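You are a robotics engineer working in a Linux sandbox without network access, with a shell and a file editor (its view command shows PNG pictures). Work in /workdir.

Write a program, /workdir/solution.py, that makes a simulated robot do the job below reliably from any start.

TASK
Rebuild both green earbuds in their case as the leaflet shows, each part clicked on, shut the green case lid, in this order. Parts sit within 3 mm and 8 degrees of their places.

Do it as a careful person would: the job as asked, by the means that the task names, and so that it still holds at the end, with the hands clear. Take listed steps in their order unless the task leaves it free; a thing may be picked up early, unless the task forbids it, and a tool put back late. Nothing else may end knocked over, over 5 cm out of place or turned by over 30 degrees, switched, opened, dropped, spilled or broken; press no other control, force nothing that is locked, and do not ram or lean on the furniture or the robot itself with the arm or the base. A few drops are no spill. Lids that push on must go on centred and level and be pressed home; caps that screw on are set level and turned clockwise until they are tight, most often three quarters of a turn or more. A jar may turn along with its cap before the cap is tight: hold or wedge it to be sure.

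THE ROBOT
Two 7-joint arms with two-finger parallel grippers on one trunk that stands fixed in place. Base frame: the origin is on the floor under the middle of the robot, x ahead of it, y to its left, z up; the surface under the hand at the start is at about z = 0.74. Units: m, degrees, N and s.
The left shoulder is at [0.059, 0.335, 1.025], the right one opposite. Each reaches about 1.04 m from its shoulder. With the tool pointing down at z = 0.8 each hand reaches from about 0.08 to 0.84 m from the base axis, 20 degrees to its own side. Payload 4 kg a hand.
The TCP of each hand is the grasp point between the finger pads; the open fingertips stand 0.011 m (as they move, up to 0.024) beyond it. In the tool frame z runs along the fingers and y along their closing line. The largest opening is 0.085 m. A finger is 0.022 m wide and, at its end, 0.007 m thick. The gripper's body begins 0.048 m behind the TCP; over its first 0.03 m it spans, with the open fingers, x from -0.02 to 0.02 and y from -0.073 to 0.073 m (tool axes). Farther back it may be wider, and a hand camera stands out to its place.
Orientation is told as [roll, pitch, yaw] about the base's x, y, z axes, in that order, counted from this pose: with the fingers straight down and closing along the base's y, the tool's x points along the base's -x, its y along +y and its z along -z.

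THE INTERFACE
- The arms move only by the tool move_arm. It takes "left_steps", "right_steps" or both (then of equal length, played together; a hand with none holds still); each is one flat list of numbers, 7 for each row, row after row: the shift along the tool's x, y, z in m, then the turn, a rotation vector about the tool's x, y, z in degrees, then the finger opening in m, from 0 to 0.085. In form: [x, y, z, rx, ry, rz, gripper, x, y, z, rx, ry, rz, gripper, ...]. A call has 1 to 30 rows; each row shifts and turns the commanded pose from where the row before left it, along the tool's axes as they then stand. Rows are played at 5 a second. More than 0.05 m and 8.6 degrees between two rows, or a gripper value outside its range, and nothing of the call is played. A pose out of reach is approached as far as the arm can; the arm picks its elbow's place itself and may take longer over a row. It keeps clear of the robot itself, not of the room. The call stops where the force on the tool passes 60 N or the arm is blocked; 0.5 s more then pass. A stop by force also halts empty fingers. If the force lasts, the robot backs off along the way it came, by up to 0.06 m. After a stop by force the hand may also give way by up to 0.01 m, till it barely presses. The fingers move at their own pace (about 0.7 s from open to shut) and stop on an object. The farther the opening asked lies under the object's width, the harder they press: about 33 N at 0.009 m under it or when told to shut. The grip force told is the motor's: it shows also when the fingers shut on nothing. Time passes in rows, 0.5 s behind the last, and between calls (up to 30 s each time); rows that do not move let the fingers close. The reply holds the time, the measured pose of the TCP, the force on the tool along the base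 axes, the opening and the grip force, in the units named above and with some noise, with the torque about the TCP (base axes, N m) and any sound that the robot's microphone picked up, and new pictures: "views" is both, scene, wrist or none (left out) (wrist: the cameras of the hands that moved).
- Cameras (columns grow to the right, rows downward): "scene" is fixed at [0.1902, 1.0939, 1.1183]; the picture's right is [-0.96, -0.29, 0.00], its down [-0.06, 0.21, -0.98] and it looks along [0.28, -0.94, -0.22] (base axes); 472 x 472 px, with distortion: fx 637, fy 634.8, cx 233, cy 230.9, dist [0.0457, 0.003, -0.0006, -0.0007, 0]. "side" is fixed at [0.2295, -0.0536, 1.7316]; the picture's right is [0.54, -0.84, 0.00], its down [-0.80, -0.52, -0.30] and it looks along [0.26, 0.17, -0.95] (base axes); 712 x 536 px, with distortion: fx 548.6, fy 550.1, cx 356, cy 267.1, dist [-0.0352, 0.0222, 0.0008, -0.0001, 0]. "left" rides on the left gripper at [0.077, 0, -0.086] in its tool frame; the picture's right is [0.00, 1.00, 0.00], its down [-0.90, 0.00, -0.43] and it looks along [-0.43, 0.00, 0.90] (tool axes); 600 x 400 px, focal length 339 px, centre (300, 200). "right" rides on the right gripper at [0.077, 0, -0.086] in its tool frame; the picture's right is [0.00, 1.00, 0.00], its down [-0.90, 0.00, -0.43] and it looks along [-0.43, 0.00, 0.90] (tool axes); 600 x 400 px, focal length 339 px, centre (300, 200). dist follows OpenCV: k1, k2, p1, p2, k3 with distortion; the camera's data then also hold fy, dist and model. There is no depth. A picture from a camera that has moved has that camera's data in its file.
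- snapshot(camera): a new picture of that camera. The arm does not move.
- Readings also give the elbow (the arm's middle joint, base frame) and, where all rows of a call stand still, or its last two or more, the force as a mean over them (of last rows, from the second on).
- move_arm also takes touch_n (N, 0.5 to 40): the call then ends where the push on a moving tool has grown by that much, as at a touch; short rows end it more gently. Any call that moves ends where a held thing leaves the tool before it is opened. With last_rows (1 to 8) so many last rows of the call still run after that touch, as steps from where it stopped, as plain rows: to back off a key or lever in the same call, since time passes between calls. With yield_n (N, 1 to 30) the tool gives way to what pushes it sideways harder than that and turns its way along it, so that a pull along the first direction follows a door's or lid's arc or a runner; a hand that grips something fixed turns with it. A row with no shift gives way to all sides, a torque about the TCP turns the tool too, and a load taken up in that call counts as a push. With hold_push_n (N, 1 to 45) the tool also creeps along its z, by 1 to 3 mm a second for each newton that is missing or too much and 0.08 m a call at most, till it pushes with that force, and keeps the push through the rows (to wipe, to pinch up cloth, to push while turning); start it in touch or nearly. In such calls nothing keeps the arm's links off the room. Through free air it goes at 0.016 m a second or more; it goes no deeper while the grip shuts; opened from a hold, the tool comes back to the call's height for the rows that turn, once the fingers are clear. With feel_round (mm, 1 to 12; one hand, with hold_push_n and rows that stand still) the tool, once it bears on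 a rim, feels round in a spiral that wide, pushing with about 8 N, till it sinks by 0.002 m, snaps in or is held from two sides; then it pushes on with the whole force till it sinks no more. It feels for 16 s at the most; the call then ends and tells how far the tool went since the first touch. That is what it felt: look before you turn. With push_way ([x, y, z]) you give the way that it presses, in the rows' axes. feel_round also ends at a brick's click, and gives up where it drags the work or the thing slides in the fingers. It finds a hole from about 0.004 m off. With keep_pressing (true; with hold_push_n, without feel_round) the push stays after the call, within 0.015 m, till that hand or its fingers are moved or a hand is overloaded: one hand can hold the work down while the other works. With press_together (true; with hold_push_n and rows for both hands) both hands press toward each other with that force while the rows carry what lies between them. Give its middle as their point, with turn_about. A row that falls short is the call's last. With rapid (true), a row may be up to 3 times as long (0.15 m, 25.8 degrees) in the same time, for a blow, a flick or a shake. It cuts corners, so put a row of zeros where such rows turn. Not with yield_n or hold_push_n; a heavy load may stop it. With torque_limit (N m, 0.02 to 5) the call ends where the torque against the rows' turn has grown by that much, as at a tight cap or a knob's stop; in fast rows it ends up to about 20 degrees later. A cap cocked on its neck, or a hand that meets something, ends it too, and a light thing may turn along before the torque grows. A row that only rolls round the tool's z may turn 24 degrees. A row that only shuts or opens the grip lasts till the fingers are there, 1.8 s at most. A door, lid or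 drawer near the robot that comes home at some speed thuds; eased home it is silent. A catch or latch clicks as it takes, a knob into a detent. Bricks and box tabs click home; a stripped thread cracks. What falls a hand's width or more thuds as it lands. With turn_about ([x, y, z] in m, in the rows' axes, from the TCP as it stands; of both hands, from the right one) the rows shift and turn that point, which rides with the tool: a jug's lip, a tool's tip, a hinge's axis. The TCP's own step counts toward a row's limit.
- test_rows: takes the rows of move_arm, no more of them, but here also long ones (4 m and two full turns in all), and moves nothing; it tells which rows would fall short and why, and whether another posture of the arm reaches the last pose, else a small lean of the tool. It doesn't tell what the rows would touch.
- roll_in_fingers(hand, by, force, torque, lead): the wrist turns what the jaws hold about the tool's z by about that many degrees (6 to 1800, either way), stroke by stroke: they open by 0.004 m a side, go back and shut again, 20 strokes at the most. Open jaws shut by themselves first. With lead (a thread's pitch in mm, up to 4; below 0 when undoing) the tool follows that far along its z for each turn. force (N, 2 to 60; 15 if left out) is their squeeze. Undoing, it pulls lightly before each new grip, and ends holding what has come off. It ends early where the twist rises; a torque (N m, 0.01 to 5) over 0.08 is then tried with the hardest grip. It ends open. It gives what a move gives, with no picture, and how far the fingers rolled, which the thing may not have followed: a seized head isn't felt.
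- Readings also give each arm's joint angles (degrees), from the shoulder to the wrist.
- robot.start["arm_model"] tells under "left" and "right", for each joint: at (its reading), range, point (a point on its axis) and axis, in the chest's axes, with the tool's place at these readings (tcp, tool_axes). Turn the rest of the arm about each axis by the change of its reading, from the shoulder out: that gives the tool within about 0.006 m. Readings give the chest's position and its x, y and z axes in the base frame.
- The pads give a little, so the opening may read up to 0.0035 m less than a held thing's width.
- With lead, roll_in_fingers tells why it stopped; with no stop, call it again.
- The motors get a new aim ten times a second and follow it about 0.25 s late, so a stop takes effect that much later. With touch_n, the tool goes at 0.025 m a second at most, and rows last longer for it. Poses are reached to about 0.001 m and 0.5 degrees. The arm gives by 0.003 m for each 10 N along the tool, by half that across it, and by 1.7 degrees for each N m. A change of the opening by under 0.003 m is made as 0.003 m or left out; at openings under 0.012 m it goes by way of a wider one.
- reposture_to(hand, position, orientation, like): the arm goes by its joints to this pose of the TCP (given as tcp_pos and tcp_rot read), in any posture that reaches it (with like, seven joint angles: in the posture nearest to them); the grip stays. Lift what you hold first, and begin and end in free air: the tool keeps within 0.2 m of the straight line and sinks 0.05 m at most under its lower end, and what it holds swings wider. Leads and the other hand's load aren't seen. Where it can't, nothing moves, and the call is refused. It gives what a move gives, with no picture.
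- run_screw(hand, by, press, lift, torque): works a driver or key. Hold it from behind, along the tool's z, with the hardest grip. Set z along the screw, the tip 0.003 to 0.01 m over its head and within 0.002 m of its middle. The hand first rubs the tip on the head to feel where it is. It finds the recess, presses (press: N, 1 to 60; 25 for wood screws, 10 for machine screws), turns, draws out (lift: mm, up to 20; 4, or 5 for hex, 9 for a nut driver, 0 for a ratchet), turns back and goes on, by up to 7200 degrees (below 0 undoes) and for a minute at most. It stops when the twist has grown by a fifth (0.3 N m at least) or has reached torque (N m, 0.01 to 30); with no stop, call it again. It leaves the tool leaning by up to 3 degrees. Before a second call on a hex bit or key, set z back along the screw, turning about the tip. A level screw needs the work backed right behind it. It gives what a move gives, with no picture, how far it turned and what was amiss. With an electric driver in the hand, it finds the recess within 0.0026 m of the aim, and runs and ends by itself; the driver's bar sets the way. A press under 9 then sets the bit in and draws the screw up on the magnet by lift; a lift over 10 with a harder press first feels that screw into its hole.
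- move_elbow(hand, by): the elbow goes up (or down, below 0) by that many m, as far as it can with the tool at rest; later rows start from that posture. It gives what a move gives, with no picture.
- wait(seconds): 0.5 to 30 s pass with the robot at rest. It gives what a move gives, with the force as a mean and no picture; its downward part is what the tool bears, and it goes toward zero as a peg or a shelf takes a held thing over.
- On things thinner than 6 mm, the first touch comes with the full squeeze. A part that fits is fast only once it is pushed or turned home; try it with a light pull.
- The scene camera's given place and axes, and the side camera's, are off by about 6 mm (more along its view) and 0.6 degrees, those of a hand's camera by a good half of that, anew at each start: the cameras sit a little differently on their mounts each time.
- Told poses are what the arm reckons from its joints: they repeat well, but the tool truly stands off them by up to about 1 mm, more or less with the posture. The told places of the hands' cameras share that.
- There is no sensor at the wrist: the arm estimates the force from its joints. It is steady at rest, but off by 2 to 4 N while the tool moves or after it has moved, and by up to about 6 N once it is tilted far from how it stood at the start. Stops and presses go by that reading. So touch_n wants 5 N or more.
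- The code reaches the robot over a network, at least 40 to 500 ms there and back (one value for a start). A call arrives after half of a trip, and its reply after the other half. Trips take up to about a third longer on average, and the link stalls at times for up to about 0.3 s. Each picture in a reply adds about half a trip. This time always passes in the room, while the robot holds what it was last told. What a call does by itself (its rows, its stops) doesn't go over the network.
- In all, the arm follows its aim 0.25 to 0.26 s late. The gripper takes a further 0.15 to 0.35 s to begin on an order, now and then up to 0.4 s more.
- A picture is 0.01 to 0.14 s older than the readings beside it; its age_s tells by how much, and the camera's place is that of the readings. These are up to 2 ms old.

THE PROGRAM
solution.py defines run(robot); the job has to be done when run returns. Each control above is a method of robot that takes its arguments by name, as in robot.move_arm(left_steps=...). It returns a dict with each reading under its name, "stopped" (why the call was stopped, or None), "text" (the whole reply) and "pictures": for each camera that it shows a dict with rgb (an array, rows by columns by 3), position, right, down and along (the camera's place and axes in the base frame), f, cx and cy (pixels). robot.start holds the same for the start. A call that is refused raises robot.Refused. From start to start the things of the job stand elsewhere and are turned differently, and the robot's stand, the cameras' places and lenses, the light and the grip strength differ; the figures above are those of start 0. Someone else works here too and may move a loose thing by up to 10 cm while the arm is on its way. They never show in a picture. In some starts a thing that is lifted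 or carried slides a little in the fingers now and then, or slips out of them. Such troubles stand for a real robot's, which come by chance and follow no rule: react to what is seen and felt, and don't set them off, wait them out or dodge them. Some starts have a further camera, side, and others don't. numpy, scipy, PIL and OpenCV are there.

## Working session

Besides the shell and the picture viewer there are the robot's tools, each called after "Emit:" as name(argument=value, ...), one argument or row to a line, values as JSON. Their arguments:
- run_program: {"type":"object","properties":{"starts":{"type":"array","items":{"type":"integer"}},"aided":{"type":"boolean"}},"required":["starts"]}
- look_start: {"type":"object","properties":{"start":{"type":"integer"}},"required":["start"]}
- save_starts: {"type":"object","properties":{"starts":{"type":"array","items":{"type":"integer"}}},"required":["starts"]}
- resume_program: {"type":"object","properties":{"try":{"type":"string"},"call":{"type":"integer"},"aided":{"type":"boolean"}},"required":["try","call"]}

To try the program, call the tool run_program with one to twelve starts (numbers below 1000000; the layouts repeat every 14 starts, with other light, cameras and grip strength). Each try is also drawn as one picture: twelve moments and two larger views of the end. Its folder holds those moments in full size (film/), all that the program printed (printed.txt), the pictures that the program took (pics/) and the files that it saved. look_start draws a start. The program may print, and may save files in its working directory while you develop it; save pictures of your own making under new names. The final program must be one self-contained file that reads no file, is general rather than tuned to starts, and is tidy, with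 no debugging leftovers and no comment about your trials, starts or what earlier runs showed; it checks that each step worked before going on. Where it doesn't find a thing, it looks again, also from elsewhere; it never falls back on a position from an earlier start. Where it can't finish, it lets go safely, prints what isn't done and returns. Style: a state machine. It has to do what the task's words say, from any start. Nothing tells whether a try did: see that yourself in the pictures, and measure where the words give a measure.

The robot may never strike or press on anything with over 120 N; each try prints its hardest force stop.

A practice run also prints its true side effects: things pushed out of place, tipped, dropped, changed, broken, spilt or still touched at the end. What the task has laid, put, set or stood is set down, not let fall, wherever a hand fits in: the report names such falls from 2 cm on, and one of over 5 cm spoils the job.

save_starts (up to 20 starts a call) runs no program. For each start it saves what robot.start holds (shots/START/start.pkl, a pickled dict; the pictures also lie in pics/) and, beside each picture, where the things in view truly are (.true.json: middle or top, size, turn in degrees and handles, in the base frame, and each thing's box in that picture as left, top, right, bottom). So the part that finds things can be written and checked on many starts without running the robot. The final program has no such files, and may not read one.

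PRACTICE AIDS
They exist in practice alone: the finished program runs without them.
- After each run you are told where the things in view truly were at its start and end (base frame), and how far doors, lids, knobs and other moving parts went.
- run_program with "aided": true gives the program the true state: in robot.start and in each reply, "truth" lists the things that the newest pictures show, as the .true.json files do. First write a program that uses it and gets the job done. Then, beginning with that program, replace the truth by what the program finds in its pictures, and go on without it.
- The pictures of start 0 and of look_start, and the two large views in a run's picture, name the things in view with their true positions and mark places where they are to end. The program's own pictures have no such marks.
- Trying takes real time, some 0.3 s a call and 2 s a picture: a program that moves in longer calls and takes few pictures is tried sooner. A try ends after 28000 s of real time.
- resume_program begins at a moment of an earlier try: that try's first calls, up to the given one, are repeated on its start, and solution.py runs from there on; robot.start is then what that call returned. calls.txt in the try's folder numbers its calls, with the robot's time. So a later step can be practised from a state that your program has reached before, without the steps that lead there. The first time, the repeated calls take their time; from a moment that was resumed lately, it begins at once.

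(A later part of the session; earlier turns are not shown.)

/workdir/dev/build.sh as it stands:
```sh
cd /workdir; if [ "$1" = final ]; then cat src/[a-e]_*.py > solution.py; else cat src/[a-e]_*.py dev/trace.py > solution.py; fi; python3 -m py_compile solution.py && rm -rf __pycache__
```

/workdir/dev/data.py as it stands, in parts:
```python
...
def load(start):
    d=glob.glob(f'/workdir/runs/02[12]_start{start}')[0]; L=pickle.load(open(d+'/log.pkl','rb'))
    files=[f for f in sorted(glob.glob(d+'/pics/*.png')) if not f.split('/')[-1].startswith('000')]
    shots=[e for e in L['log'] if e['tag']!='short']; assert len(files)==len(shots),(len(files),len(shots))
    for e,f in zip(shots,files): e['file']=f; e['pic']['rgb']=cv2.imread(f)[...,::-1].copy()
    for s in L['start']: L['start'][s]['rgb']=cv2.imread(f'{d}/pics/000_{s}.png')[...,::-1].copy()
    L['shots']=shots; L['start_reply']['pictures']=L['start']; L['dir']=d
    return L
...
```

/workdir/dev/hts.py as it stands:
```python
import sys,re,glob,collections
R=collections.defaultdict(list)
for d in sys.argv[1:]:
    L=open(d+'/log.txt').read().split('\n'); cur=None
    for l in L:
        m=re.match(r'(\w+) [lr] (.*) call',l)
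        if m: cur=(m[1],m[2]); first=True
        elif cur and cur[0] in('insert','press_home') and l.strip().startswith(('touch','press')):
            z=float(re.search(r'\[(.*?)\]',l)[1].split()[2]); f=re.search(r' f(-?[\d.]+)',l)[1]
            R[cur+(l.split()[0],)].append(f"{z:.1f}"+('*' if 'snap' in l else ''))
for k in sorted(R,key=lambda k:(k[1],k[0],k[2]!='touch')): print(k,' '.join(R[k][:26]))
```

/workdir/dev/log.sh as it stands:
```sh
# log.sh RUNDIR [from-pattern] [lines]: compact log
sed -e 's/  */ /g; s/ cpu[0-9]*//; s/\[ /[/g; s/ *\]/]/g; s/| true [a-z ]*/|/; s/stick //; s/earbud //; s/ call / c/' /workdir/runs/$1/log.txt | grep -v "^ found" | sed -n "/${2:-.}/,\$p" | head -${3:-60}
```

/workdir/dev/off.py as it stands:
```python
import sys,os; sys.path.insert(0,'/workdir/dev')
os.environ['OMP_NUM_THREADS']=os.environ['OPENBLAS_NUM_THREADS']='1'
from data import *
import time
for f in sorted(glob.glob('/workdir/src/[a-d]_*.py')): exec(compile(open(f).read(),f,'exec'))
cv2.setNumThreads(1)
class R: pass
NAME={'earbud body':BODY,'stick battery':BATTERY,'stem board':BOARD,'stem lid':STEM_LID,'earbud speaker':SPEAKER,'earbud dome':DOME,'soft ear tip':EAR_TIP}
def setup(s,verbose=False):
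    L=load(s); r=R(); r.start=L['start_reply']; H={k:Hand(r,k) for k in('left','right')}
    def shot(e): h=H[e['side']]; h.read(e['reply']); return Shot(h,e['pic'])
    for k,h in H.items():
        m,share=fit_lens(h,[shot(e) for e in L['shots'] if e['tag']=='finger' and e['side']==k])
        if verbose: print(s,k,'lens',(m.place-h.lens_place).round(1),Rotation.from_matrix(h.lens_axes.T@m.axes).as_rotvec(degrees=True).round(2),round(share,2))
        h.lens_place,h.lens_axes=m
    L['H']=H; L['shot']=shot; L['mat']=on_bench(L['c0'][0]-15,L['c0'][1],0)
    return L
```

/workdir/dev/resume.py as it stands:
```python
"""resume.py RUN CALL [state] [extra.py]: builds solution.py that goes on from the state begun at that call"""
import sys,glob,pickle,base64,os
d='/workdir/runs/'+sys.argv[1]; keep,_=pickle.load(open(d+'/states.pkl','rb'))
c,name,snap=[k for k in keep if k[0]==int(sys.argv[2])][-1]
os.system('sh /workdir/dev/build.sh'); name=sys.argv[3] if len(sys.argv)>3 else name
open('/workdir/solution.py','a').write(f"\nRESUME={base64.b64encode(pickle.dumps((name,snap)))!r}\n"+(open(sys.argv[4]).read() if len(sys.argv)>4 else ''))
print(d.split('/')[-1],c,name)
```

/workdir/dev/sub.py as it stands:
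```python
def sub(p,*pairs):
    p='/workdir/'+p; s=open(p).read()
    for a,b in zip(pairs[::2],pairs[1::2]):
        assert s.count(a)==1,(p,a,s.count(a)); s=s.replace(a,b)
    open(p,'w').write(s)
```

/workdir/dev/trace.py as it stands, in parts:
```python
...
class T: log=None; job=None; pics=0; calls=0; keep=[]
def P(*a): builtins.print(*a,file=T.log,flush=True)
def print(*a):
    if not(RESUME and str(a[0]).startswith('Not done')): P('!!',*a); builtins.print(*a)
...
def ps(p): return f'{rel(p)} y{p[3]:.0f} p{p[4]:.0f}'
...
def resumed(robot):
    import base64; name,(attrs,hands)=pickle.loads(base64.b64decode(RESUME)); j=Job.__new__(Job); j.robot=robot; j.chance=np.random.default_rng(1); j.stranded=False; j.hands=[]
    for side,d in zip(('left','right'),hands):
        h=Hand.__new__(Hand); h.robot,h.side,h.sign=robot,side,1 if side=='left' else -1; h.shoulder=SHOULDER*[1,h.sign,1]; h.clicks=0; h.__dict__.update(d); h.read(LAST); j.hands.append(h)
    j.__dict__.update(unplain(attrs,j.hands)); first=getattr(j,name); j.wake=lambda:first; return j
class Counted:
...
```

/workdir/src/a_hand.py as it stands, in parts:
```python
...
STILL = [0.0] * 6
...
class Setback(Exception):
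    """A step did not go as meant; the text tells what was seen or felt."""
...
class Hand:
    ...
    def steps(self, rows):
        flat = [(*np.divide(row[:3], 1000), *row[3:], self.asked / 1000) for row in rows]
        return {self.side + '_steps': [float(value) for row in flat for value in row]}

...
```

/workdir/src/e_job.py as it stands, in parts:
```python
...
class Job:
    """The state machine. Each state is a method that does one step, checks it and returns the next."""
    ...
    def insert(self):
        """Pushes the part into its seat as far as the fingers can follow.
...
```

Emit:
run_program(
  starts=[2,15,3,4],
  aided=true,
)

```text
start 2: the program ran to its end; ended at 1403 s after 1114 calls; force stops 0; side effects: none; picture: runs/046_start2/film.png
truly, at the start (base frame, m): earbud body middle [0.639, 0.098, 0.745], turned -34.0 degrees; earbud body middle [0.65, 0.257, 0.742], turned 164.0 degrees; stick battery middle [0.531, 0.089, 0.746], turned -69.0 degrees; stem board middle [0.516, 0.186, 0.745], turned -78.0 degrees; stem lid middle [0.599, 0.182, 0.747], turned -104.0 degrees; earbud speaker middle [0.412, 0.099, 0.743], turned 166.0 degrees; earbud dome middle [0.594, -0.082, 0.751], turned 101.0 degrees; soft ear tip middle [0.397, 0.156, 0.744], turned -42.0 degrees; stick battery middle [0.477, -0.054, 0.746], turned -82.0 degrees; stem board middle [0.531, -0.029, 0.746], turned -108.0 degrees; stem lid middle [0.546, -0.127, 0.747], turned -85.0 degrees; earbud speaker middle [0.591, -0.232, 0.743], turned -107.0 degrees; earbud dome middle [0.417, -0.143, 0.747], turned 17.0 degrees; soft ear tip middle [0.495, 0.114, 0.748], turned -8.0 degrees; green case lid middle [0.611, 0.03, 0.777], turned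 to 106.0 degrees (shut 0.0, open 106.0); green earbud case middle [0.558, 0.03, 0.748], turned -90.0 degrees
truly, at the end (base frame, m): earbud body middle [0.56, 0.016, 0.751], turned -179.0 degrees; earbud body middle [0.56, 0.043, 0.751], turned 179.0 degrees; stick battery middle [0.57, 0.043, 0.753], turned -1.0 degrees; stem board middle [0.57, 0.043, 0.756], turned 179.0 degrees; stem lid middle [0.569, 0.017, 0.756], turned -178.0 degrees; earbud speaker middle [0.548, 0.044, 0.755], turned 167.0 degrees; earbud dome middle [0.547, 0.016, 0.761], turned 104.0 degrees; soft ear tip middle [0.548, 0.044, 0.767], turned -39.0 degrees; stick battery middle [0.569, 0.017, 0.753], turned -179.0 degrees; stem board middle [0.569, 0.017, 0.756], turned -180.0 degrees; stem lid middle [0.57, 0.043, 0.756], turned 180.0 degrees; earbud dome middle [0.548, 0.044, 0.761], turned 15.0 degrees; soft ear tip middle [0.547, 0.016, 0.767], turned -81.0 degrees; green case lid middle [0.559, 0.03, 0.768], turned to -0.0 degrees (shut 0.0, open 106.0); orange lead middle [0.42, -0.462, 0.742]; purple lead middle [0.42, -0.344, 0.742]
truly, parts that move: green case lid turns from 0 (shut) to 106 (open) degrees: 106 at the start, -0 to 106 on the way, -0 at the end
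study: the speaker is no longer where it was seen
Both earbuds are built and the lid is shut.

start 15: the program ran to its end; ended at 1125 s after 2170 calls; force stops 0; side effects: none; picture: runs/046_start15/film.png
truly, at the start (base frame, m): earbud body middle [0.389, -0.254, 0.742], turned -175.0 degrees; earbud body middle [0.583, -0.386, 0.742], turned 37.0 degrees; stick battery middle [0.587, 0.039, 0.746], turned -63.0 degrees; stem board middle [0.57, -0.017, 0.745], turned -85.0 degrees; stem lid middle [0.485, -0.102, 0.747], turned -94.0 degrees; earbud speaker middle [0.342, -0.193, 0.743], turned -131.0 degrees; earbud dome middle [0.669, 0.111, 0.747], turned 68.0 degrees; soft ear tip middle [0.384, 0.0, 0.744], turned -31.0 degrees; stick battery middle [0.498, -0.226, 0.746], turned -98.0 degrees; stem board middle [0.566, -0.191, 0.748], turned -68.0 degrees; stem lid middle [0.575, -0.262, 0.747], turned -79.0 degrees; earbud speaker middle [0.491, -0.17, 0.747], turned 84.0 degrees; earbud dome middle [0.639, -0.01, 0.749], turned 52.0 degrees; soft ear tip middle [0.41, -0.195, 0.744], turned -171.0 degrees; green case lid middle [0.611, -0.12, 0.777], turned to 106.0 degrees (shut 0.0, open 106.0); repaired phone middle [0.701, -0.462, 0.783], turned -90.0 degrees
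truly, at the end (base frame, m): earbud body middle [0.559, -0.105, 0.751], turned -180.0 degrees; earbud body middle [0.499, -0.06, 0.747], turned -151.0 degrees; stick battery middle [0.587, 0.039, 0.746], turned -63.0 degrees; stem board middle [0.57, -0.017, 0.745], turned -85.0 degrees; stem lid middle [0.485, -0.102, 0.747], turned -94.0 degrees; earbud speaker middle [0.342, -0.193, 0.743], turned -131.0 degrees; earbud dome middle [0.669, 0.111, 0.747], turned 68.0 degrees; soft ear tip middle [0.384, 0.0, 0.744], turned -31.0 degrees; stick battery middle [0.498, -0.226, 0.746], turned -98.0 degrees; stem board middle [0.566, -0.191, 0.748], turned -68.0 degrees; stem lid middle [0.575, -0.262, 0.747], turned -79.0 degrees; earbud speaker middle [0.491, -0.17, 0.747], turned 84.0 degrees; earbud dome middle [0.639, -0.01, 0.749], turned 52.0 degrees; soft ear tip middle [0.41, -0.195, 0.744], turned -171.0 degrees; green case lid middle [0.612, -0.119, 0.777], turned to 106.0 degrees (shut 0.0, open 106.0); purple lead middle [0.42, -0.494, 0.742]
truly, parts that move: green case lid turns from 0 (shut) to 106 (open) degrees: 106 at the start, 106 to 106 on the way, 106 at the end
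plan: no grip fits the earbud body where it lies
plan: no grip fits the earbud body where it lies
plan: no grip fits the earbud body where it lies
plan: no grip fits the earbud body where it lies
plan: no grip fits the earbud body where it lies
Not done: the earbud body of the right earbud.
Not done: the stick battery of the left earbud.
Not done: the stick battery of the right earbud.
Not done: the stem board of the left earbud.
Not done: the stem board of the right earbud.
Not done: the stem lid of the left earbud.
Not done: the stem lid of the right earbud.
Not done: the speaker of the left earbud.
Not done: the speaker of the right earbud.
Not done: the dome of the left earbud.
Not done: the dome of the right earbud.
Not done: the ear tip of the left earbud.
Not done: the ear tip of the right earbud.
Not done: shutting the lid.

start 3: the program ran to its end; ended at 1971 s after 1459 calls; force stops 0; side effects: none; picture: runs/046_start3/film.png
truly, at the start (base frame, m): earbud body middle [0.701, 0.049, 0.746], turned -66.0 degrees; earbud body middle [0.51, -0.093, 0.742], turned 155.0 degrees; stick battery middle [0.606, 0.082, 0.746], turned -73.0 degrees; stem board middle [0.634, 0.015, 0.746], turned -97.0 degrees; stem lid middle [0.659, 0.007, 0.749], turned -98.0 degrees; earbud speaker middle [0.786, 0.067, 0.743], turned -172.0 degrees; earbud dome middle [0.76, -0.085, 0.747], turned 15.0 degrees; soft ear tip middle [0.702, -0.136, 0.748], turned -27.0 degrees; stick battery middle [0.578, -0.094, 0.746], turned -104.0 degrees; stem board middle [0.634, -0.183, 0.745], turned -70.0 degrees; stem lid middle [0.61, -0.143, 0.747], turned -120.0 degrees; earbud speaker middle [0.528, -0.025, 0.743], turned -53.0 degrees; earbud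 dome middle [0.583, 0.011, 0.751], turned 138.0 degrees; soft ear tip middle [0.569, -0.034, 0.748], turned 40.0 degrees; green case lid middle [0.711, -0.07, 0.777], turned to 106.0 degrees (shut 0.0, open 106.0); green earbud case middle [0.658, -0.07, 0.748], turned -90.0 degrees
truly, at the end (base frame, m): earbud body middle [0.659, -0.082, 0.751], turned -180.0 degrees; earbud body middle [0.66, -0.056, 0.751], turned -180.0 degrees; stick battery middle [0.669, -0.082, 0.753], turned -1.0 degrees; stem board middle [0.669, -0.082, 0.756], turned -179.0 degrees; stem lid middle [0.669, -0.082, 0.756], turned 180.0 degrees; earbud speaker middle [0.647, -0.082, 0.754], turned -22.0 degrees; earbud dome middle [0.76, -0.085, 0.747], turned 15.0 degrees; soft ear tip middle [0.702, -0.136, 0.748], turned -27.0 degrees; stick battery middle [0.669, -0.056, 0.753], turned 0.0 degrees; stem board middle [0.669, -0.056, 0.756], turned -180.0 degrees; stem lid middle [0.669, -0.056, 0.756], turned 0.0 degrees; earbud speaker middle [0.647, -0.056, 0.754], turned -54.0 degrees; earbud dome middle [0.647, -0.056, 0.761], turned -163.0 degrees; soft ear tip middle [0.569, -0.034, 0.748], turned 40.0 degrees; green case lid middle [0.712, -0.069, 0.777], turned to 106.0 degrees (shut 0.0, open 106.0); purple lead middle [0.52, -0.444, 0.742]
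truly, parts that move: green case lid turns from 0 (shut) to 106 (open) degrees: 106 at the start, 105.6 to 106 on the way, 106 at the end
grasp: the fingers missed the stem board
grasp: the fingers missed the stem lid
grasp: the dome has moved
study: there is no good view of the dome
study: there is no good view of the dome
study: there is no good view of the dome
study: there is no good view of the dome
study: there is no good view of the dome
study: there is no good view of the dome
study: there is no good view of the dome
study: there is no good view of the dome
study: there is no good view of the dome
Not done: the dome of the right earbud.
Not done: the ear tip of the left earbud.
Not done: the ear tip of the right earbud.
Not done: shutting the lid.

start 4: the program ran to its end; ended at 2095 s after 1295 calls; force stops 0; side effects: none; picture: runs/046_start4/film.png
truly, at the start (base frame, m): earbud body middle [0.661, -0.15, 0.742], turned 86.0 degrees; earbud body middle [0.457, -0.092, 0.746], turned -18.0 degrees; stick battery middle [0.594, 0.142, 0.746], turned -105.0 degrees; stem board middle [0.504, 0.141, 0.745], turned -70.0 degrees; stem lid middle [0.568, 0.235, 0.747], turned -111.0 degrees; earbud speaker middle [0.624, 0.139, 0.747], turned 4.0 degrees; earbud dome middle [0.495, 0.099, 0.751], turned 70.0 degrees; soft ear tip middle [0.455, 0.054, 0.748], turned -99.0 degrees; stick battery middle [0.539, 0.018, 0.748], turned -64.0 degrees; stem board middle [0.519, -0.024, 0.747], turned -102.0 degrees; stem lid middle [0.581, -0.043, 0.747], turned -99.0 degrees; earbud speaker middle [0.423, 0.051, 0.743], turned 140.0 degrees; earbud dome middle [0.47, 0.015, 0.751], turned 121.0 degrees; soft ear tip middle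 [0.419, 0.102, 0.744], turned -80.0 degrees; green case lid middle [0.611, 0.08, 0.777], turned to 106.0 degrees (shut 0.0, open 106.0); purple wide plug middle [0.531, -0.268, 0.744], turned -90.0 degrees
truly, at the end (base frame, m): earbud body middle [0.56, 0.067, 0.751], turned -180.0 degrees; earbud body middle [0.56, 0.094, 0.751], turned -180.0 degrees; stick battery middle [0.569, 0.067, 0.753], turned -180.0 degrees; stem board middle [0.569, 0.094, 0.756], turned 180.0 degrees; stem lid middle [0.569, 0.067, 0.756], turned -179.0 degrees; earbud speaker middle [0.547, 0.067, 0.755], turned -39.0 degrees; earbud dome middle [0.547, 0.067, 0.761], turned 71.0 degrees; soft ear tip middle [0.547, 0.067, 0.767], turned -119.0 degrees; stick battery middle [0.569, 0.094, 0.753], turned 180.0 degrees; stem board middle [0.569, 0.067, 0.756], turned 1.0 degrees; stem lid middle [0.569, 0.094, 0.756], turned 1.0 degrees; earbud speaker middle [0.547, 0.094, 0.755], turned 141.0 degrees; earbud dome middle [0.547, 0.094, 0.761], turned 121.0 degrees; soft ear tip middle [0.547, 0.094, 0.767], turned -74.0 degrees; green case lid middle [0.559, 0.08, 0.768], turned to -0.0 degrees (shut 0.0, open 106.0); orange lead middle [0.42, -0.412, 0.742]
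truly, parts that move: green case lid turns from 0 (shut) to 106 (open) degrees: 106 at the start, 0 to 106 on the way, -0 at the end
set_down: the left hand has no clear way
study: the earbud body is no longer where it was seen
grasp: the ear tip has moved
Both earbuds are built and the lid is shut.
```

```bash
cd /workdir; sh dev/log.sh 046_start15 "^study" 400 | cut -c1-140 | grep -n "" | sed -n '1,200p' | grep -v "outline\|jaws\|touch" | head -70
```

```text
1:study r body c70 t83
2: seen body [-168.3 -133.8 2.8] y4 t0 s460 m0.98 True 3 pic27 |[-168.6 -133.8 2.] y-175.0 T0
3: grip right [-158.6 -133.1 1.1] y4 p0 o20.0 sq6.5 floor 740.0 held [0. 0. 1.1] -> False
4:grasp r body c82 t116
5: shifted m1.00 s454 [0.31 0.05] pic28
8:bring r body c102 t142
9: inhand [0.1 1.5] pic29 |[-84.6 -39.8 40.] y180.0 T0 [-84.7 -39.4 39.5]
10:insert r body c108 t149
13: press [11.8 14.4 11.1] y-0 p0 f4.8 o9.6 g28 
15:press_home r body c129 t178
17: press [2.3 13.8 13.1] y0 p-0 f6.7 o0.0 g31 
18: done pic31 |[1.4 15.2 11.] y-180.0 T0
19:study r body c139 t194
20: seen body [24.8 -266.4 2.8] y-143 t0 s465 m0.98 True 3 pic34 |[25.4 -265.8 2.] y37.0 T0
21:!! plan: no grip fits the body where it lies
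22:recover r body c454 t210
23:survey r body c455 t287
24:study r body c486 t313
25: seen body [24.8 -266.3 2.8] y-143 t0 s463 m0.98 True 3 pic46 |[25.4 -265.8 2.] y37.0 T0
26:!! plan: no grip fits the body where it lies
27:recover r body c799 t346
28:survey r body c800 t423
29:study r body c831 t449
30: seen body [24.9 -266.3 2.8] y-143 t0 s464 m0.98 True 3 pic58 |[25.4 -265.8 2.] y37.0 T0
31:!! plan: no grip fits the body where it lies
32:recover r body c1144 t483
33:survey r body c1145 t560
34:study r body c1176 t586
35: seen body [24.8 -266.3 2.8] y-143 t0 s463 m0.98 True 3 pic70 |[25.4 -265.8 2.] y37.0 T0
36:!! plan: no grip fits the body where it lies
37:recover r body c1489 t621
38:survey r body c1490 t696
39:study r body c1521 t722
40: seen body [24.8 -266.3 2.8] y-143 t0 s460 m0.98 True 3 pic82 |[25.4 -265.8 2.] y37.0 T0
41:!! plan: no grip fits the body where it lies
42:recover r body c1834 t756
43:survey r body c1835 t834
44:study r body c1866 t860
45: seen body [24.8 -266.1 2.8] y-143 t0 s467 m0.99 True 3 pic94 |[25.4 -265.8 2.] y37.0 T0
46: grip right [20.8 -271.5 7.4] y7 p-35 o27.7 sq6.8 floor 740.0 held [7.5 -0. 3.8] -> [-56.9 65.6 11.4] y-120 p-35
47:grasp r body c2017 t894
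48: shifted m0.98 s331 [0.59 -0.15] pic95
51:set_down r body c2034 t953
54:study r body c2043 t970
55: seen body [-57.9 59.5 6.8] y66 t0 s388 m0.89 True 3 pic98 |[-58.6 59.2 7.] y-114.0 T0
56: grip right [-63. 55.5 13.3] y-90 p48 o26.2 sq15.0 floor 744.0 held [1.7 9. 15.8] -> [-66.2 59.7 13.3] y-120 p48
57:grasp r body c2071 t986
58: shifted m1.00 s471 [-0.1 -0.35] pic99
61:set_down r body c2088 t1021
64:study r body c2097 t1035
65: seen body [-58.8 60.6 6.8] y32 t0 s373 m0.85 True 3 pic102 |[-59.6 60.2 7.] y-147.0 T0
66: grip right [-73.1 47.4 11.4] y-120 p-35 o25.2 sq15.0 floor 744.0 held [26.6 10.4 -9.6] -> [-74.2 47.4 11.4] y-120 p-35
67:grasp r body c2123 t1052
68: shifted m0.96 s332 [-0.3 -0.6] pic103
71:set_down r body c2142 t1086
74:study r body c2151 t1100
75: seen body [-58.6 60.1 6.8] y28 t0 s423 m0.94 True 3 pic106 |[-58.6 60.2 7.] y-151.0 T0
76:finish r body c2165 t1116
78:!! Not done: the body of the right earbud.
79:!! Not done: the battery of the left earbud.
80:!! Not done: the battery of the right earbud.
81:!! Not done: the stem board of the left earbud.
82:!! Not done: the stem board of the right earbud.
83:!! Not done: the stem lid of the left earbud.
84:!! Not done: the stem lid of the right earbud.
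85:!! Not done: the speaker of the left earbud.
86:!! Not done: the speaker of the right earbud.
87:!! Not done: the dome of the left earbud.
88:!! Not done: the dome of the right earbud.
89:!! Not done: the ear tip of the left earbud.
```

```bash
cd /workdir && for s in 2 3 4; do echo == $s; grep -B6 -A1 '^!!' runs/046_start$s/log.txt | grep -v "^    found" | sed -e 's/  */ /g; s/ cpu[0-9]*//; s/\[ /[/g; s/ *\]/]/g; s/| true [a-z ]*/|/; s/stick //; s/earbud //; s/ call / c/' | cut -c1-150 | head -38; done; python3 dev/hts.py runs/046_start[234]
```

```text
== 2
 touch [-11.1 13.4 13.8] y-0 p0 f2.9 o12.5 g20 
 press [-11.1 13.4 13.8] y-0 p0 f2.9 o12.5 g20 <snap>
 jaws 20.0 [-11.2 13.4 13.9] y-0 p0 f1.1 o20.3 g0 
 done pic97 |[-12.3 12.4 15.] y167.0 T0
study r speaker c738 t75
 seen speaker [33.2 -261.6 3.2] y-0 t0 s-41 m-0.43 True 3 pic100 |[-61.1 -249. 3.] y-114.0 T0
!! study: the speaker is no longer where it was seen
recover r speaker c749 t950
--
 done pic146 |[-12.3 -14.6 27.] y-81.0 T0
shut_lid l c1092 t1370
 heard click c1105 [-2.4 -0.4 43.2] y-0 p-0 f2.2
 touch [-3.1 0.1 34.7] y-0 p0 f3.6 o0.0 g22 
 press [-3.1 0.1 34.7] y-0 p0 f3.6 o0.0 g22 <snap>
finish l c1110 t1396
!! Both earbuds are built and the lid is shut.
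end c1114 27
== 3
study r stem board c448 t608
 seen stem board [-24.8 84.1 6.8] y84 t17 s60 m0.86 False 3 pic69 |[-24.4 84.4 6.] y-97.0 T22
 grip right [-25.6 89.9 6.3] y-261 p-12 o18.9 sq4.6 floor 744.0 held [6. -0.2 -0.7] -> [-54.2 0. 6.3] y0 p0
grasp r stem board c461 t622
 touch [-25.6 90.4 5.9] y-261 p-12 f2.4 o18.4 g0 
 jaws 4.6 [-25.6 90.3 5.7] y-261 p-12 f2.5 o1.9 g2 
!! grasp: the fingers missed the stem board
recover r stem board c474 t644
--
 done pic100 |[11.6 14.4 16.] y0.0 T0
study r stem lid c728 t969
 seen stem lid [0.9 76.4 9.1] y83 t3 s192 m0.98 False 3 pic103 |[0.6 76.4 9.] y-98.0 T9
 grip right [-6.6 77.3 7.7] y-187 p0 o32.3 sq21.0 floor None held [7.5 0.2 1.6] -> [-59.7 -7.7 6.3] y-90 p0
grasp r stem lid c741 t986
 jaws 21.0 [-6.3 77.4 9.1] y-187 p-0 f0.9 o20.3 g0 
!! grasp: the fingers missed the stem lid
recover r stem lid c759 t1012
--
 done pic148 |[-11.4 13.4 21.] y-163.0 T0
study r dome c1101 t1471
 seen dome [101.4 -15.5 6.2] y-0 t0 s211 m0.94 True 3 pic151 |[101.6 -15.6 7.] y15.0 T0
 grip right [108.8 -15.5 3.6] y0 p-12 o25.8 sq14.6 floor 740.0 held [8. -0. 2.] -> [-52.2 -0.2 7.6] y0 p-12
grasp r dome c1114 t1492
 shifted m0.00 s-0 [0. 0.] pic152
!! grasp: the dome has moved
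recover r dome c1120 t1508
survey r dome c1121 t1510
study l dome c1152 t1549
!! study: there is no good view of the dome
recover r dome c1159 t1538
survey r dome c1160 t1566
study l dome c1189 t1601
!! study: there is no good view of the dome
recover r dome c1196 t1590
survey r dome c1197 t1616
study l dome c1226 t1651
!! study: there is no good view of the dome
recover r dome c1233 t1640
== 4
 seen stem board [-58.6 -22.5 7.] y-0 t90 s13 m0.32 False 3 pic78 |[-58.9 -21.1 7.] y0.0 T90
 grip left [-58.5 -14.7 12.2] y270 p48 o28.5 sq17.3 floor 744.0 held [-8.4 -0. -1.5] -> [-59.1 -28.4 6.3] y90 p-12
grasp l stem board c551 t909
 touch [-58.2 -15.2 11.6] y270 p48 f5.0 o28.8 g0 
 jaws 17.3 [-58.5 -16.2 11.7] y270 p48 f6.2 o20.4 g13 
set_down l stem board c566 t942
!! set_down: the left hand has no clear way
recover l stem board c567 t942
--
 heard snap c728 [12.8 -14.3 12.7] y0 p-0 f8.2
 press [12.8 -14.3 12.7] y0 p-0 f8.2 o9.6 g30 snap <snap>
 jaws 21.0 [12. -14.2 12.2] y-0 p0 f0.8 o20.7 g0 
 done pic96 |[11.1 -14.1 16.] y-180.0 T0
study l stem lid c734 t1224
 seen body [110. -47.2 6.8] y50 t0 s-0 m0.00 False 3 pic99 |[50.1 -108.1 7.] y-106.0 T0
!! study: the body is no longer where it was seen
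recover l stem lid c747 t1244
--
 jaws 22.3 [-51.4 -0.4 3.8] y0 p0 f0.4 o22.5 g0 
study l ear tip c1162 t1882
 seen ear tip [-58.9 -0.5 8.2] y-0 t0 s86 m0.97 True 3 pic157 |[-58.9 -0.1 8.] y-100.0 T0
 grip left [-58.9 -0.5 4.] y0 p0 o22.0 sq5.5 floor 744.0 held [0. 0. 0.] -> False
grasp l ear tip c1177 t1902
 shifted m0.21 s19 [0. 0.25] pic158
!! grasp: the ear tip has moved
recover l ear tip c1182 t1910
--
 done pic174 |[-10.3 -13.1 27.] y-120.0 T0
shut_lid r c1271 t2047
 heard click c1286 [-1.6 -0.3 43.9] y-0 p-0 f1.1
 touch [-4.5 -0. 34.4] y-0 p-0 f3.7 o0.0 g32 
 press [-4.5 -0. 34.4] y-0 p-0 f3.7 o0.0 g32 <snap>
finish l c1291 t2087
!! Both earbuds are built and the lid is shut.
end c1295 41
('insert', 'dome', 'touch') 18.4 17.0 18.3 18.4 18.2 17.1 18.5 16.8 18.3 18.4
('insert', 'dome', 'press') 16.7* 16.6* 16.6* 16.6* 16.8*
('insert', 'ear tip', 'touch') 22.2 24.0 22.4 23.6
('insert', 'ear tip', 'press') 21.6 23.9 22.0 23.2
('press_home', 'ear tip', 'touch') 31.4 31.4 31.0 31.1
('press_home', 'ear tip', 'press') 29.8* 30.0* 29.4* 29.6*
('insert', 'earbud body', 'touch') 11.6 11.7 11.1 11.3 11.5 11.4
('insert', 'earbud body', 'press') 11.6 11.5 11.0 11.2 11.3 11.3
('press_home', 'earbud body', 'touch') 13.4 13.5 13.2 13.2 13.2 13.3
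('press_home', 'earbud body', 'press') 13.4 13.5 13.1 13.1 13.1 13.2
('insert', 'speaker', 'touch') 13.8 13.5 13.7 13.5 13.8 13.6*
('insert', 'speaker', 'press') 13.8* 13.3* 13.5 13.4* 13.8* 13.6*
('insert', 'stem board', 'touch') 17.8 18.0 17.4 15.5 17.8 17.3
('insert', 'stem board', 'press') 17.8* 18.0* 17.4* 15.5* 17.8* 17.3*
('insert', 'stem lid', 'touch') 16.2 13.3 14.3 14.2 16.4 13.5 12.7 13.7 13.0 16.2 13.0 14.2 16.5 14.0
('insert', 'stem lid', 'press') 12.7* 12.8* 12.1* 11.8* 12.7* 13.0*
('insert', 'stick battery', 'touch') 12.7 12.7 12.4 12.4 12.2 12.7
('insert', 'stick battery', 'press') 12.5 12.6 12.1 12.3 12.1 12.6
('press_home', 'stick battery', 'touch') 13.9 13.8 13.5 13.3 13.6 13.8
('press_home', 'stick battery', 'press') 13.9* 13.8* 13.5* 13.3* 13.6* 13.8*
```

```bash
cd /workdir && ls runs/046_start15 | head; sed -n '150,153p;2052,2056p' runs/046_start15/calls.txt | cut -c1-420; cat dev/rep.py dev/t12.py
```

```text
calls.txt
film
film.png
log.txt
pics
printed.txt
solution.py
states.pkl
150 206.9 s move_arm
151 209.2 s move_arm
152 210.1 s move_arm
153 210.6 s test_rows
2052 983.2 s move_arm
2053 983.6 s test_rows
2054 985.4 s move_arm
2055 986.3 s move_arm
2056 986.9 s test_rows
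"""offline replay of a run's fits"""
import sys,os,glob,pickle,time
os.environ['OMP_NUM_THREADS']=os.environ['OPENBLAS_NUM_THREADS']='1'
for f in sorted(glob.glob('/workdir/src/[a-e]_*.py')): exec(compile(open(f).read(),f,'exec'))
s=open('/workdir/dev/trace.py').read(); exec(s[s.index('def unplain'):s.index('RESUME=None')]); exec(s[s.index('SHORT='):s.index('class T:')])
cv2.setNumThreads(1); np.set_printoptions(suppress=True,linewidth=200,precision=2)
class FH(Hand):
    def __init__(s,side): s.side=side; s.sign=1 if side=='left' else -1; s.shoulder=SHOULDER*[1,s.sign,1]
def open_run(name):
    d='/workdir/runs/'+name; keep,fits=pickle.load(open(d+'/states.pkl','rb')); H=[FH('left'),FH('right')]
    for h,a in zip(H,keep[-1][2][1]): h.__dict__.update(a)
    fs=[f for f in sorted(glob.glob(d+'/pics/*.png'),key=lambda f:int(f.split('/')[-1].split('_')[0])) if not f.split('/')[-1].startswith('000')]
    def shot(n,tool,lens,opening):
        h=FH('left'); h.told_lens_axes=h.lens_axes=np.eye(3); h.tcp=tool.place-TIP*tool.axes[:,2]; h.lens_place,h.lens_axes=tool.seeing(lens); h.opening=opening
        s=Shot(h,dict(rgb=cv2.imread(fs[n-1])[...,::-1],right=tool.axes[:,0],down=tool.axes[:,1],along=tool.axes[:,2])); s.n=n; return s
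    return keep,fits,lambda o:unplain(o,H,shot),H
def true_of(truth,kind,point):
    c=[t for t in truth or [] if SHORT.get(t['name']) is kind]
    return min(c,key=lambda t:np.linalg.norm(1000*np.array(t['centre'])-point)) if c else None
from off import *
import pickle
np.set_printoptions(suppress=True,linewidth=200)
K={k.name:k for k in LEAFLET_ORDER}
def job(s):
    L=load(s); r=R(); r.start=L['start_reply']; H=[Hand(r,k) for k in('left','right')]; D=pickle.load(open(f'/tmp/bench{s}.pkl','rb'))
    B=Bench(Frame(*D['mat'])); B.clutter=Relief(B.clutter.corner,D['clutter']); out=''
    B.loose=[Part(K[n],Frame(*f),0,0) for t,n,f,sc,m,fl in D['looks']]
    for (t,n,f,sc,m,flat),part in zip(D['looks'],B.loose):
        t0=time.time(); rl=B.relief(without=part); nl=[len(look_poses(h,part,rl)) for h in H]
        if flat and any(serves_case(h,part.kind,B.case) and recipe_grips(h,part,rl) for h in H) and max(nl)>5: continue
        o=sorted([o for h in H for o in moving_grips(h,part,rl)],key=lambda o:-o[0])
        out+=f"\n{s%14} {n[-7:]} {(middle_of(part)-L['c0'])[:2].round()} T{t['tilt']} {flat} {nl} "
        if o:
            w,g,p=o[0]; rp=release_poses(g.hand,part.kind,g.held,p,B,rl); out+=f"w{w:.1f} {g.hand.side[0]} z{g.pose[2]-740:.1f} dy{wrap(g.pose[3]-part.frame.yaw):.0f} p{g.pose[4]:.0f}>{p} o{g.opening:.0f} {'F' if g.floor else '-'} {g.held.out(part.kind.middle)[::2].round()} "+(f"{(rp[0][:2]-L['c0'][:2]).round()} y{rp[0][3]:.0f}" if rp else 'NO SPOT')+f' {time.time()-t0:.0f}s'
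        else: out+='NONE'
    return out
if __name__=='__main__':
    from multiprocessing import Pool
    print(''.join(Pool(2).map(job,[int(a) for a in sys.argv[1:]] or STARTS)))
```

View /workdir/runs/046_start15/film.png

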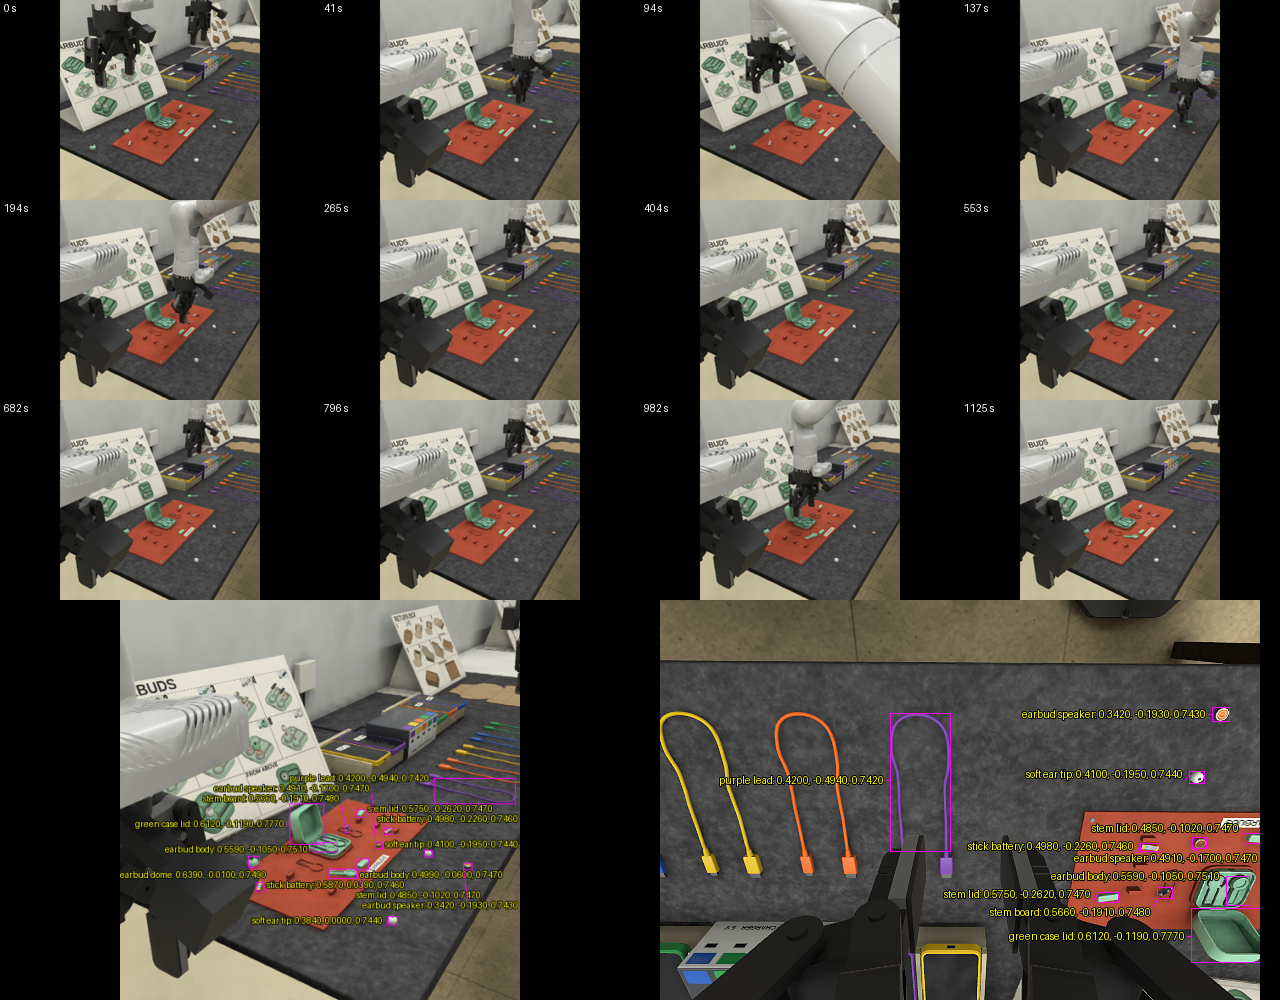

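```bash
cd /workdir && cat > dev/x_can.py <<'E'
Job.recover=lambda j:None
def can(self, poses):
    rows = [row for row in self.rows(poses, 400.0, 80.0) if row is not STILL]
    t=self.robot.test_rows(**self.steps(rows))['text']; T.n=getattr(T,'n',0)+1
    if T.n<3 or T.n%20==0: P(self.side,self.reply[self.side+'_joint angles'],len(rows),[ps(p) for p in poses],t[:400])
    if T.n>45: raise Setback('enough')
    return 'every row is in reach' in t
Hand.can=can
E
python3 dev/resume.py 046_start15 139 study dev/x_can.py
```

```text
046_start15 139 study
```

Emit:
resume_program(
  try="046_start15",
  call=139,
)

```text
start 15: the program ran to its end; ended at 210 s after 13 calls; force stops 0; side effects: none; picture: runs/047_start15/film.png
truly, at the start (base frame, m): earbud body middle [0.389, -0.254, 0.742], turned -175.0 degrees; earbud body middle [0.583, -0.386, 0.742], turned 37.0 degrees; stick battery middle [0.587, 0.039, 0.746], turned -63.0 degrees; stem board middle [0.57, -0.017, 0.745], turned -85.0 degrees; stem lid middle [0.485, -0.102, 0.747], turned -94.0 degrees; earbud speaker middle [0.342, -0.193, 0.743], turned -131.0 degrees; earbud dome middle [0.669, 0.111, 0.747], turned 68.0 degrees; soft ear tip middle [0.384, 0.0, 0.744], turned -31.0 degrees; stick battery middle [0.498, -0.226, 0.746], turned -98.0 degrees; stem board middle [0.566, -0.191, 0.748], turned -68.0 degrees; stem lid middle [0.575, -0.262, 0.747], turned -79.0 degrees; earbud speaker middle [0.491, -0.17, 0.747], turned 84.0 degrees; earbud dome middle [0.639, -0.01, 0.749], turned 52.0 degrees; soft ear tip middle [0.41, -0.195, 0.744], turned -171.0 degrees; green case lid middle [0.611, -0.12, 0.777], turned to 106.0 degrees (shut 0.0, open 106.0);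 repaired phone middle [0.701, -0.462, 0.783], turned -90.0 degrees
truly, at the end (base frame, m): earbud body middle [0.559, -0.105, 0.751], turned -180.0 degrees; earbud body middle [0.583, -0.386, 0.742], turned 37.0 degrees; stick battery middle [0.587, 0.039, 0.746], turned -63.0 degrees; stem board middle [0.57, -0.017, 0.745], turned -85.0 degrees; stem lid middle [0.485, -0.102, 0.747], turned -94.0 degrees; earbud speaker middle [0.342, -0.193, 0.743], turned -131.0 degrees; earbud dome middle [0.669, 0.111, 0.747], turned 68.0 degrees; soft ear tip middle [0.384, 0.0, 0.744], turned -31.0 degrees; stick battery middle [0.498, -0.226, 0.746], turned -98.0 degrees; stem board middle [0.566, -0.191, 0.748], turned -68.0 degrees; stem lid middle [0.575, -0.262, 0.747], turned -79.0 degrees; earbud speaker middle [0.491, -0.17, 0.747], turned 84.0 degrees; earbud dome middle [0.639, -0.01, 0.749], turned 52.0 degrees; soft ear tip middle [0.41, -0.195, 0.744], turned -171.0 degrees; green case lid middle [0.612, -0.119, 0.777], turned to 106.0 degrees (shut 0.0, open 106.0); repaired phone middle [0.701, -0.462, 0.783], turned -90.0 degrees
truly, parts that move: green case lid turns from 0 (shut) to 106 (open) degrees: 106 at the start, 106 to 106 on the way, 106 at the end
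plan: no grip fits the earbud body where it lies
```

```bash
cd /workdir && cat runs/047_start15/log.txt | cut -c1-700 | head -12; tail -5 runs/047_start15/calls.txt; awk '{print $4}' runs/046_start15/calls.txt | sort | uniq -c
```

```text
study r earbud body call 0 t194 cpu0
right [65.1, 56.4, 66.0, 100.2, -57.6, 64.4, -159.8] 3 ['[-74.7  14.4  38. ] y0 p-0', '[  84.4 -205.8   38. ] y0 p0', '[  84.4 -205.8   35.2] y0 p0'] every row is in reach
right [28.4, 63.2, 61.6, 76.0, -55.5, 72.4, -144.7] 3 ['[  84.9 -206.2   38. ] y0 p0', '[  17.6 -265.3   38. ] y0 p0', '[  17.6 -265.3   23.2] y0 p0'] every row is in reach
    seen earbud body [  24.8 -266.2    3. ] y-143 t0 s464 m0.99 False 3 pic3 
!! plan: no grip fits the earbud body where it lies
end call 13 cpu 2
148 205.6 s move_arm
149 205.9 s test_rows
150 207.0 s move_arm
151 209.3 s move_arm
152 210.2 s move_arm
    380 move_arm
   1790 test_rows
```

```bash
cd /workdir && python3 - <<'E'
import pickle,glob,numpy as np
np.set_printoptions(suppress=True,linewidth=200,precision=2)
for f in sorted(glob.glob('shots/*/start.pkl'),key=lambda f:int(f.split('/')[1])):
    s=pickle.load(open(f,'rb')); print(f.split('/')[1],s['left_joint angles'],s['right_joint angles'])
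for side in('left','right'):
    m=s['arm_model'][side]; print(side,m.keys() if hasattr(m,'keys') else '')
    for j in (m['joints'] if 'joints' in m else m): print(j)
E
python3 - <<'E'
import sys; sys.path.insert(0,'/workdir/dev')
from sub import sub
sub('dev/trace.py',"first=getattr(j,name);","j.part=next((p for p in (j.bench.loose if j.bench and j.part else []) if np.allclose(p.frame.place,j.part.frame.place)),j.part); first=getattr(j,name);")
E
```

```text
0 [-9.7, 30.2, -42.7, 84.3, 20.8, 73.5, 145.0] [-12.0, 30.1, -47.0, 81.4, 22.0, 78.0, 144.3]
1 [-4.4, 31.5, -41.3, 77.7, 20.6, 78.4, 143.2] [-45.8, 36.6, -86.9, 90.4, 36.6, 87.8, 138.0]
2 [-11.6, 32.1, -46.5, 85.5, 23.9, 72.6, 142.3] [-6.8, 18.8, -43.5, 86.7, 13.0, 79.6, 142.5]
3 [13.3, 21.2, -25.4, 77.1, 9.0, 83.8, 141.8] [-21.9, 33.0, -62.1, 82.3, 29.1, 81.9, 139.7]
4 [-19.7, 29.6, -54.1, 84.2, 24.1, 78.4, 144.3] [-6.3, 33.1, -43.9, 80.9, 23.1, 75.1, 141.2]
5 [-11.4, 26.5, -39.6, 85.4, 17.2, 74.3, 150.1] [-14.0, 28.2, -48.9, 77.4, 21.0, 83.6, 146.3]
6 [-5.0, 15.7, -37.5, 86.2, 9.7, 81.2, 147.3] [-21.6, 32.9, -62.2, 81.5, 29.0, 82.6, 139.6]
7 [-40.1, 48.5, -80.2, 85.1, 47.9, 86.1, 140.3] [-7.3, 19.3, -44.2, 87.9, 13.5, 78.3, 142.0]
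8 [21.1, 27.9, -20.5, 84.2, 10.1, 69.7, 137.1] [-37.6, 31.5, -76.9, 82.8, 30.6, 89.3, 142.6]
9 [-31.5, 48.6, -75.8, 79.0, 46.7, 86.8, 139.1] [-8.4, 18.3, -44.1, 88.0, 12.8, 78.9, 143.2]
10 [-5.6, 32.6, -41.5, 82.5, 21.9, 73.1, 142.3] [-25.0, 33.1, -64.2, 84.9, 30.0, 80.6, 139.6]
11 [-1.7, 18.6, -39.2, 81.1, 11.7, 84.3, 142.9] [-27.3, 30.8, -64.4, 83.7, 27.8, 82.7, 142.6]
12 [-1.2, 31.7, -35.9, 80.4, 18.8, 73.9, 144.2] [-23.4, 30.9, -63.3, 78.5, 27.4, 86.8, 142.0]
13 [-1.8, 30.5, -35.2, 80.4, 17.7, 74.6, 145.6] [-23.1, 18.3, -59.9, 87.7, 15.9, 83.0, 142.6]
left dict_keys(['at', 'range', 'point', 'axis', 'slides', 'tcp', 'tool_axes'])
at
range
point
axis
slides
tcp
tool_axes
right dict_keys(['at', 'range', 'point', 'axis', 'slides', 'tcp', 'tool_axes'])
at
range
point
axis
slides
tcp
tool_axes
```

```bash
cd /workdir && python3 - <<'E'
import pickle,glob,numpy as np
np.set_printoptions(suppress=True,linewidth=200,precision=3)
s=pickle.load(open('shots/0/start.pkl','rb'))
for side in('left','right'):
    m=s['arm_model'][side]
    for k in m: print(side,k,np.array(m[k]).tolist())
E
cat > /tmp/x.py <<'E'
def run(robot):
    s=robot.start
    print(s['left_joint angles'],s['right_joint angles'],s['left_elbow'],s['right_elbow'])
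E
python3 dev/resume.py 046_start15 139 study dev/x_can.py
```

```text
left at [-9.7, 30.15, -42.71, 84.33, 20.83, 73.54, 145.02]
left range [[-175.0, 175.0], [-126.0, 126.0], [-175.0, 175.0], [2.0, 145.0], [-175.0, 175.0], [-117.0, 117.0], [-175.0, 175.0]]
left point [[0.06, 0.33, -0.1284], [0.0591, 0.3353, 0.0], [0.1622, 0.3594, 0.1819], [0.2634, 0.372, 0.366], [0.4243, 0.252, 0.3094], [0.5075, 0.1935, 0.2796], [0.5077, 0.1933, 0.1121]]
left axis [[0.0, 0.0, -1.0], [-0.1685, 0.9857, 0.0], [0.4951, 0.0846, 0.8647], [0.4543, 0.8231, -0.3407], [0.7859, -0.5504, -0.2818], [0.5738, 0.819, 0.0005], [0.0016, -0.0005, -1.0]]
left slides [False, False, False, False, False, False, False]
left tcp [0.5079, 0.1932, -0.0299]
left tool_axes [[-1.0, 0.0006, -0.0016], [0.0006, 1.0, -0.0005], [0.0016, -0.0005, -1.0]]
right at [-11.98, 30.05, -46.98, 81.43, 21.97, 77.96, 144.34]
right range [[-175.0, 175.0], [-126.0, 126.0], [-175.0, 175.0], [2.0, 145.0], [-175.0, 175.0], [-117.0, 117.0], [-175.0, 175.0]]
right point [[0.06, -0.33, -0.1284], [0.0589, -0.3353, 0.0], [0.1606, -0.3634, 0.1821], [0.2606, -0.3801, 0.3665], [0.4231, -0.2561, 0.3254], [0.5072, -0.1956, 0.3032], [0.507, -0.1954, 0.1358]]
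right axis [[0.0, 0.0, 1.0], [0.2076, 0.9782, 0.0], [-0.4899, 0.104, -0.8656], [-0.4775, 0.7987, 0.3661], [-0.7943, -0.5705, 0.2088], [-0.5833, 0.8122, 0.0003], [0.0003, -0.0001, 1.0]]
right slides [False, False, False, False, False, False, False]
right tcp [0.507, -0.1954, -0.0063]
right tool_axes [[-1.0, -0.0003, 0.0003], [-0.0003, 1.0, 0.0001], [-0.0003, 0.0001, -1.0]]
046_start15 139 study
```

Emit:
resume_program(
  try="046_start15",
  call=139,
)

```text
start 15: the program ran to its end; ended at 222 s after 56 calls; force stops 0; side effects: none; picture: runs/048_start15/film.png
truly, at the start (base frame, m): earbud body middle [0.389, -0.254, 0.742], turned -175.0 degrees; earbud body middle [0.583, -0.386, 0.742], turned 37.0 degrees; stick battery middle [0.587, 0.039, 0.746], turned -63.0 degrees; stem board middle [0.57, -0.017, 0.745], turned -85.0 degrees; stem lid middle [0.485, -0.102, 0.747], turned -94.0 degrees; earbud speaker middle [0.342, -0.193, 0.743], turned -131.0 degrees; earbud dome middle [0.669, 0.111, 0.747], turned 68.0 degrees; soft ear tip middle [0.384, 0.0, 0.744], turned -31.0 degrees; stick battery middle [0.498, -0.226, 0.746], turned -98.0 degrees; stem board middle [0.566, -0.191, 0.748], turned -68.0 degrees; stem lid middle [0.575, -0.262, 0.747], turned -79.0 degrees; earbud speaker middle [0.491, -0.17, 0.747], turned 84.0 degrees; earbud dome middle [0.639, -0.01, 0.749], turned 52.0 degrees; soft ear tip middle [0.41, -0.195, 0.744], turned -171.0 degrees; green case lid middle [0.611, -0.12, 0.777], turned to 106.0 degrees (shut 0.0, open 106.0); repaired phone middle [0.701, -0.462, 0.783], turned -90.0 degrees
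truly, at the end (base frame, m): earbud body middle [0.559, -0.105, 0.751], turned -180.0 degrees; earbud body middle [0.583, -0.386, 0.742], turned 37.0 degrees; stick battery middle [0.587, 0.039, 0.746], turned -63.0 degrees; stem board middle [0.57, -0.017, 0.745], turned -85.0 degrees; stem lid middle [0.485, -0.102, 0.747], turned -94.0 degrees; earbud speaker middle [0.342, -0.193, 0.743], turned -131.0 degrees; earbud dome middle [0.669, 0.111, 0.747], turned 68.0 degrees; soft ear tip middle [0.384, 0.0, 0.744], turned -31.0 degrees; stick battery middle [0.498, -0.226, 0.746], turned -98.0 degrees; stem board middle [0.566, -0.191, 0.748], turned -68.0 degrees; stem lid middle [0.575, -0.262, 0.747], turned -79.0 degrees; earbud speaker middle [0.491, -0.17, 0.747], turned 84.0 degrees; earbud dome middle [0.639, -0.01, 0.749], turned 52.0 degrees; soft ear tip middle [0.41, -0.195, 0.744], turned -171.0 degrees; green case lid middle [0.612, -0.119, 0.777], turned to 106.0 degrees (shut 0.0, open 106.0); repaired phone middle [0.701, -0.462, 0.783], turned -90.0 degrees
truly, parts that move: green case lid turns from 0 (shut) to 106 (open) degrees: 106 at the start, 106 to 106 on the way, 106 at the end
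plan: enough
```

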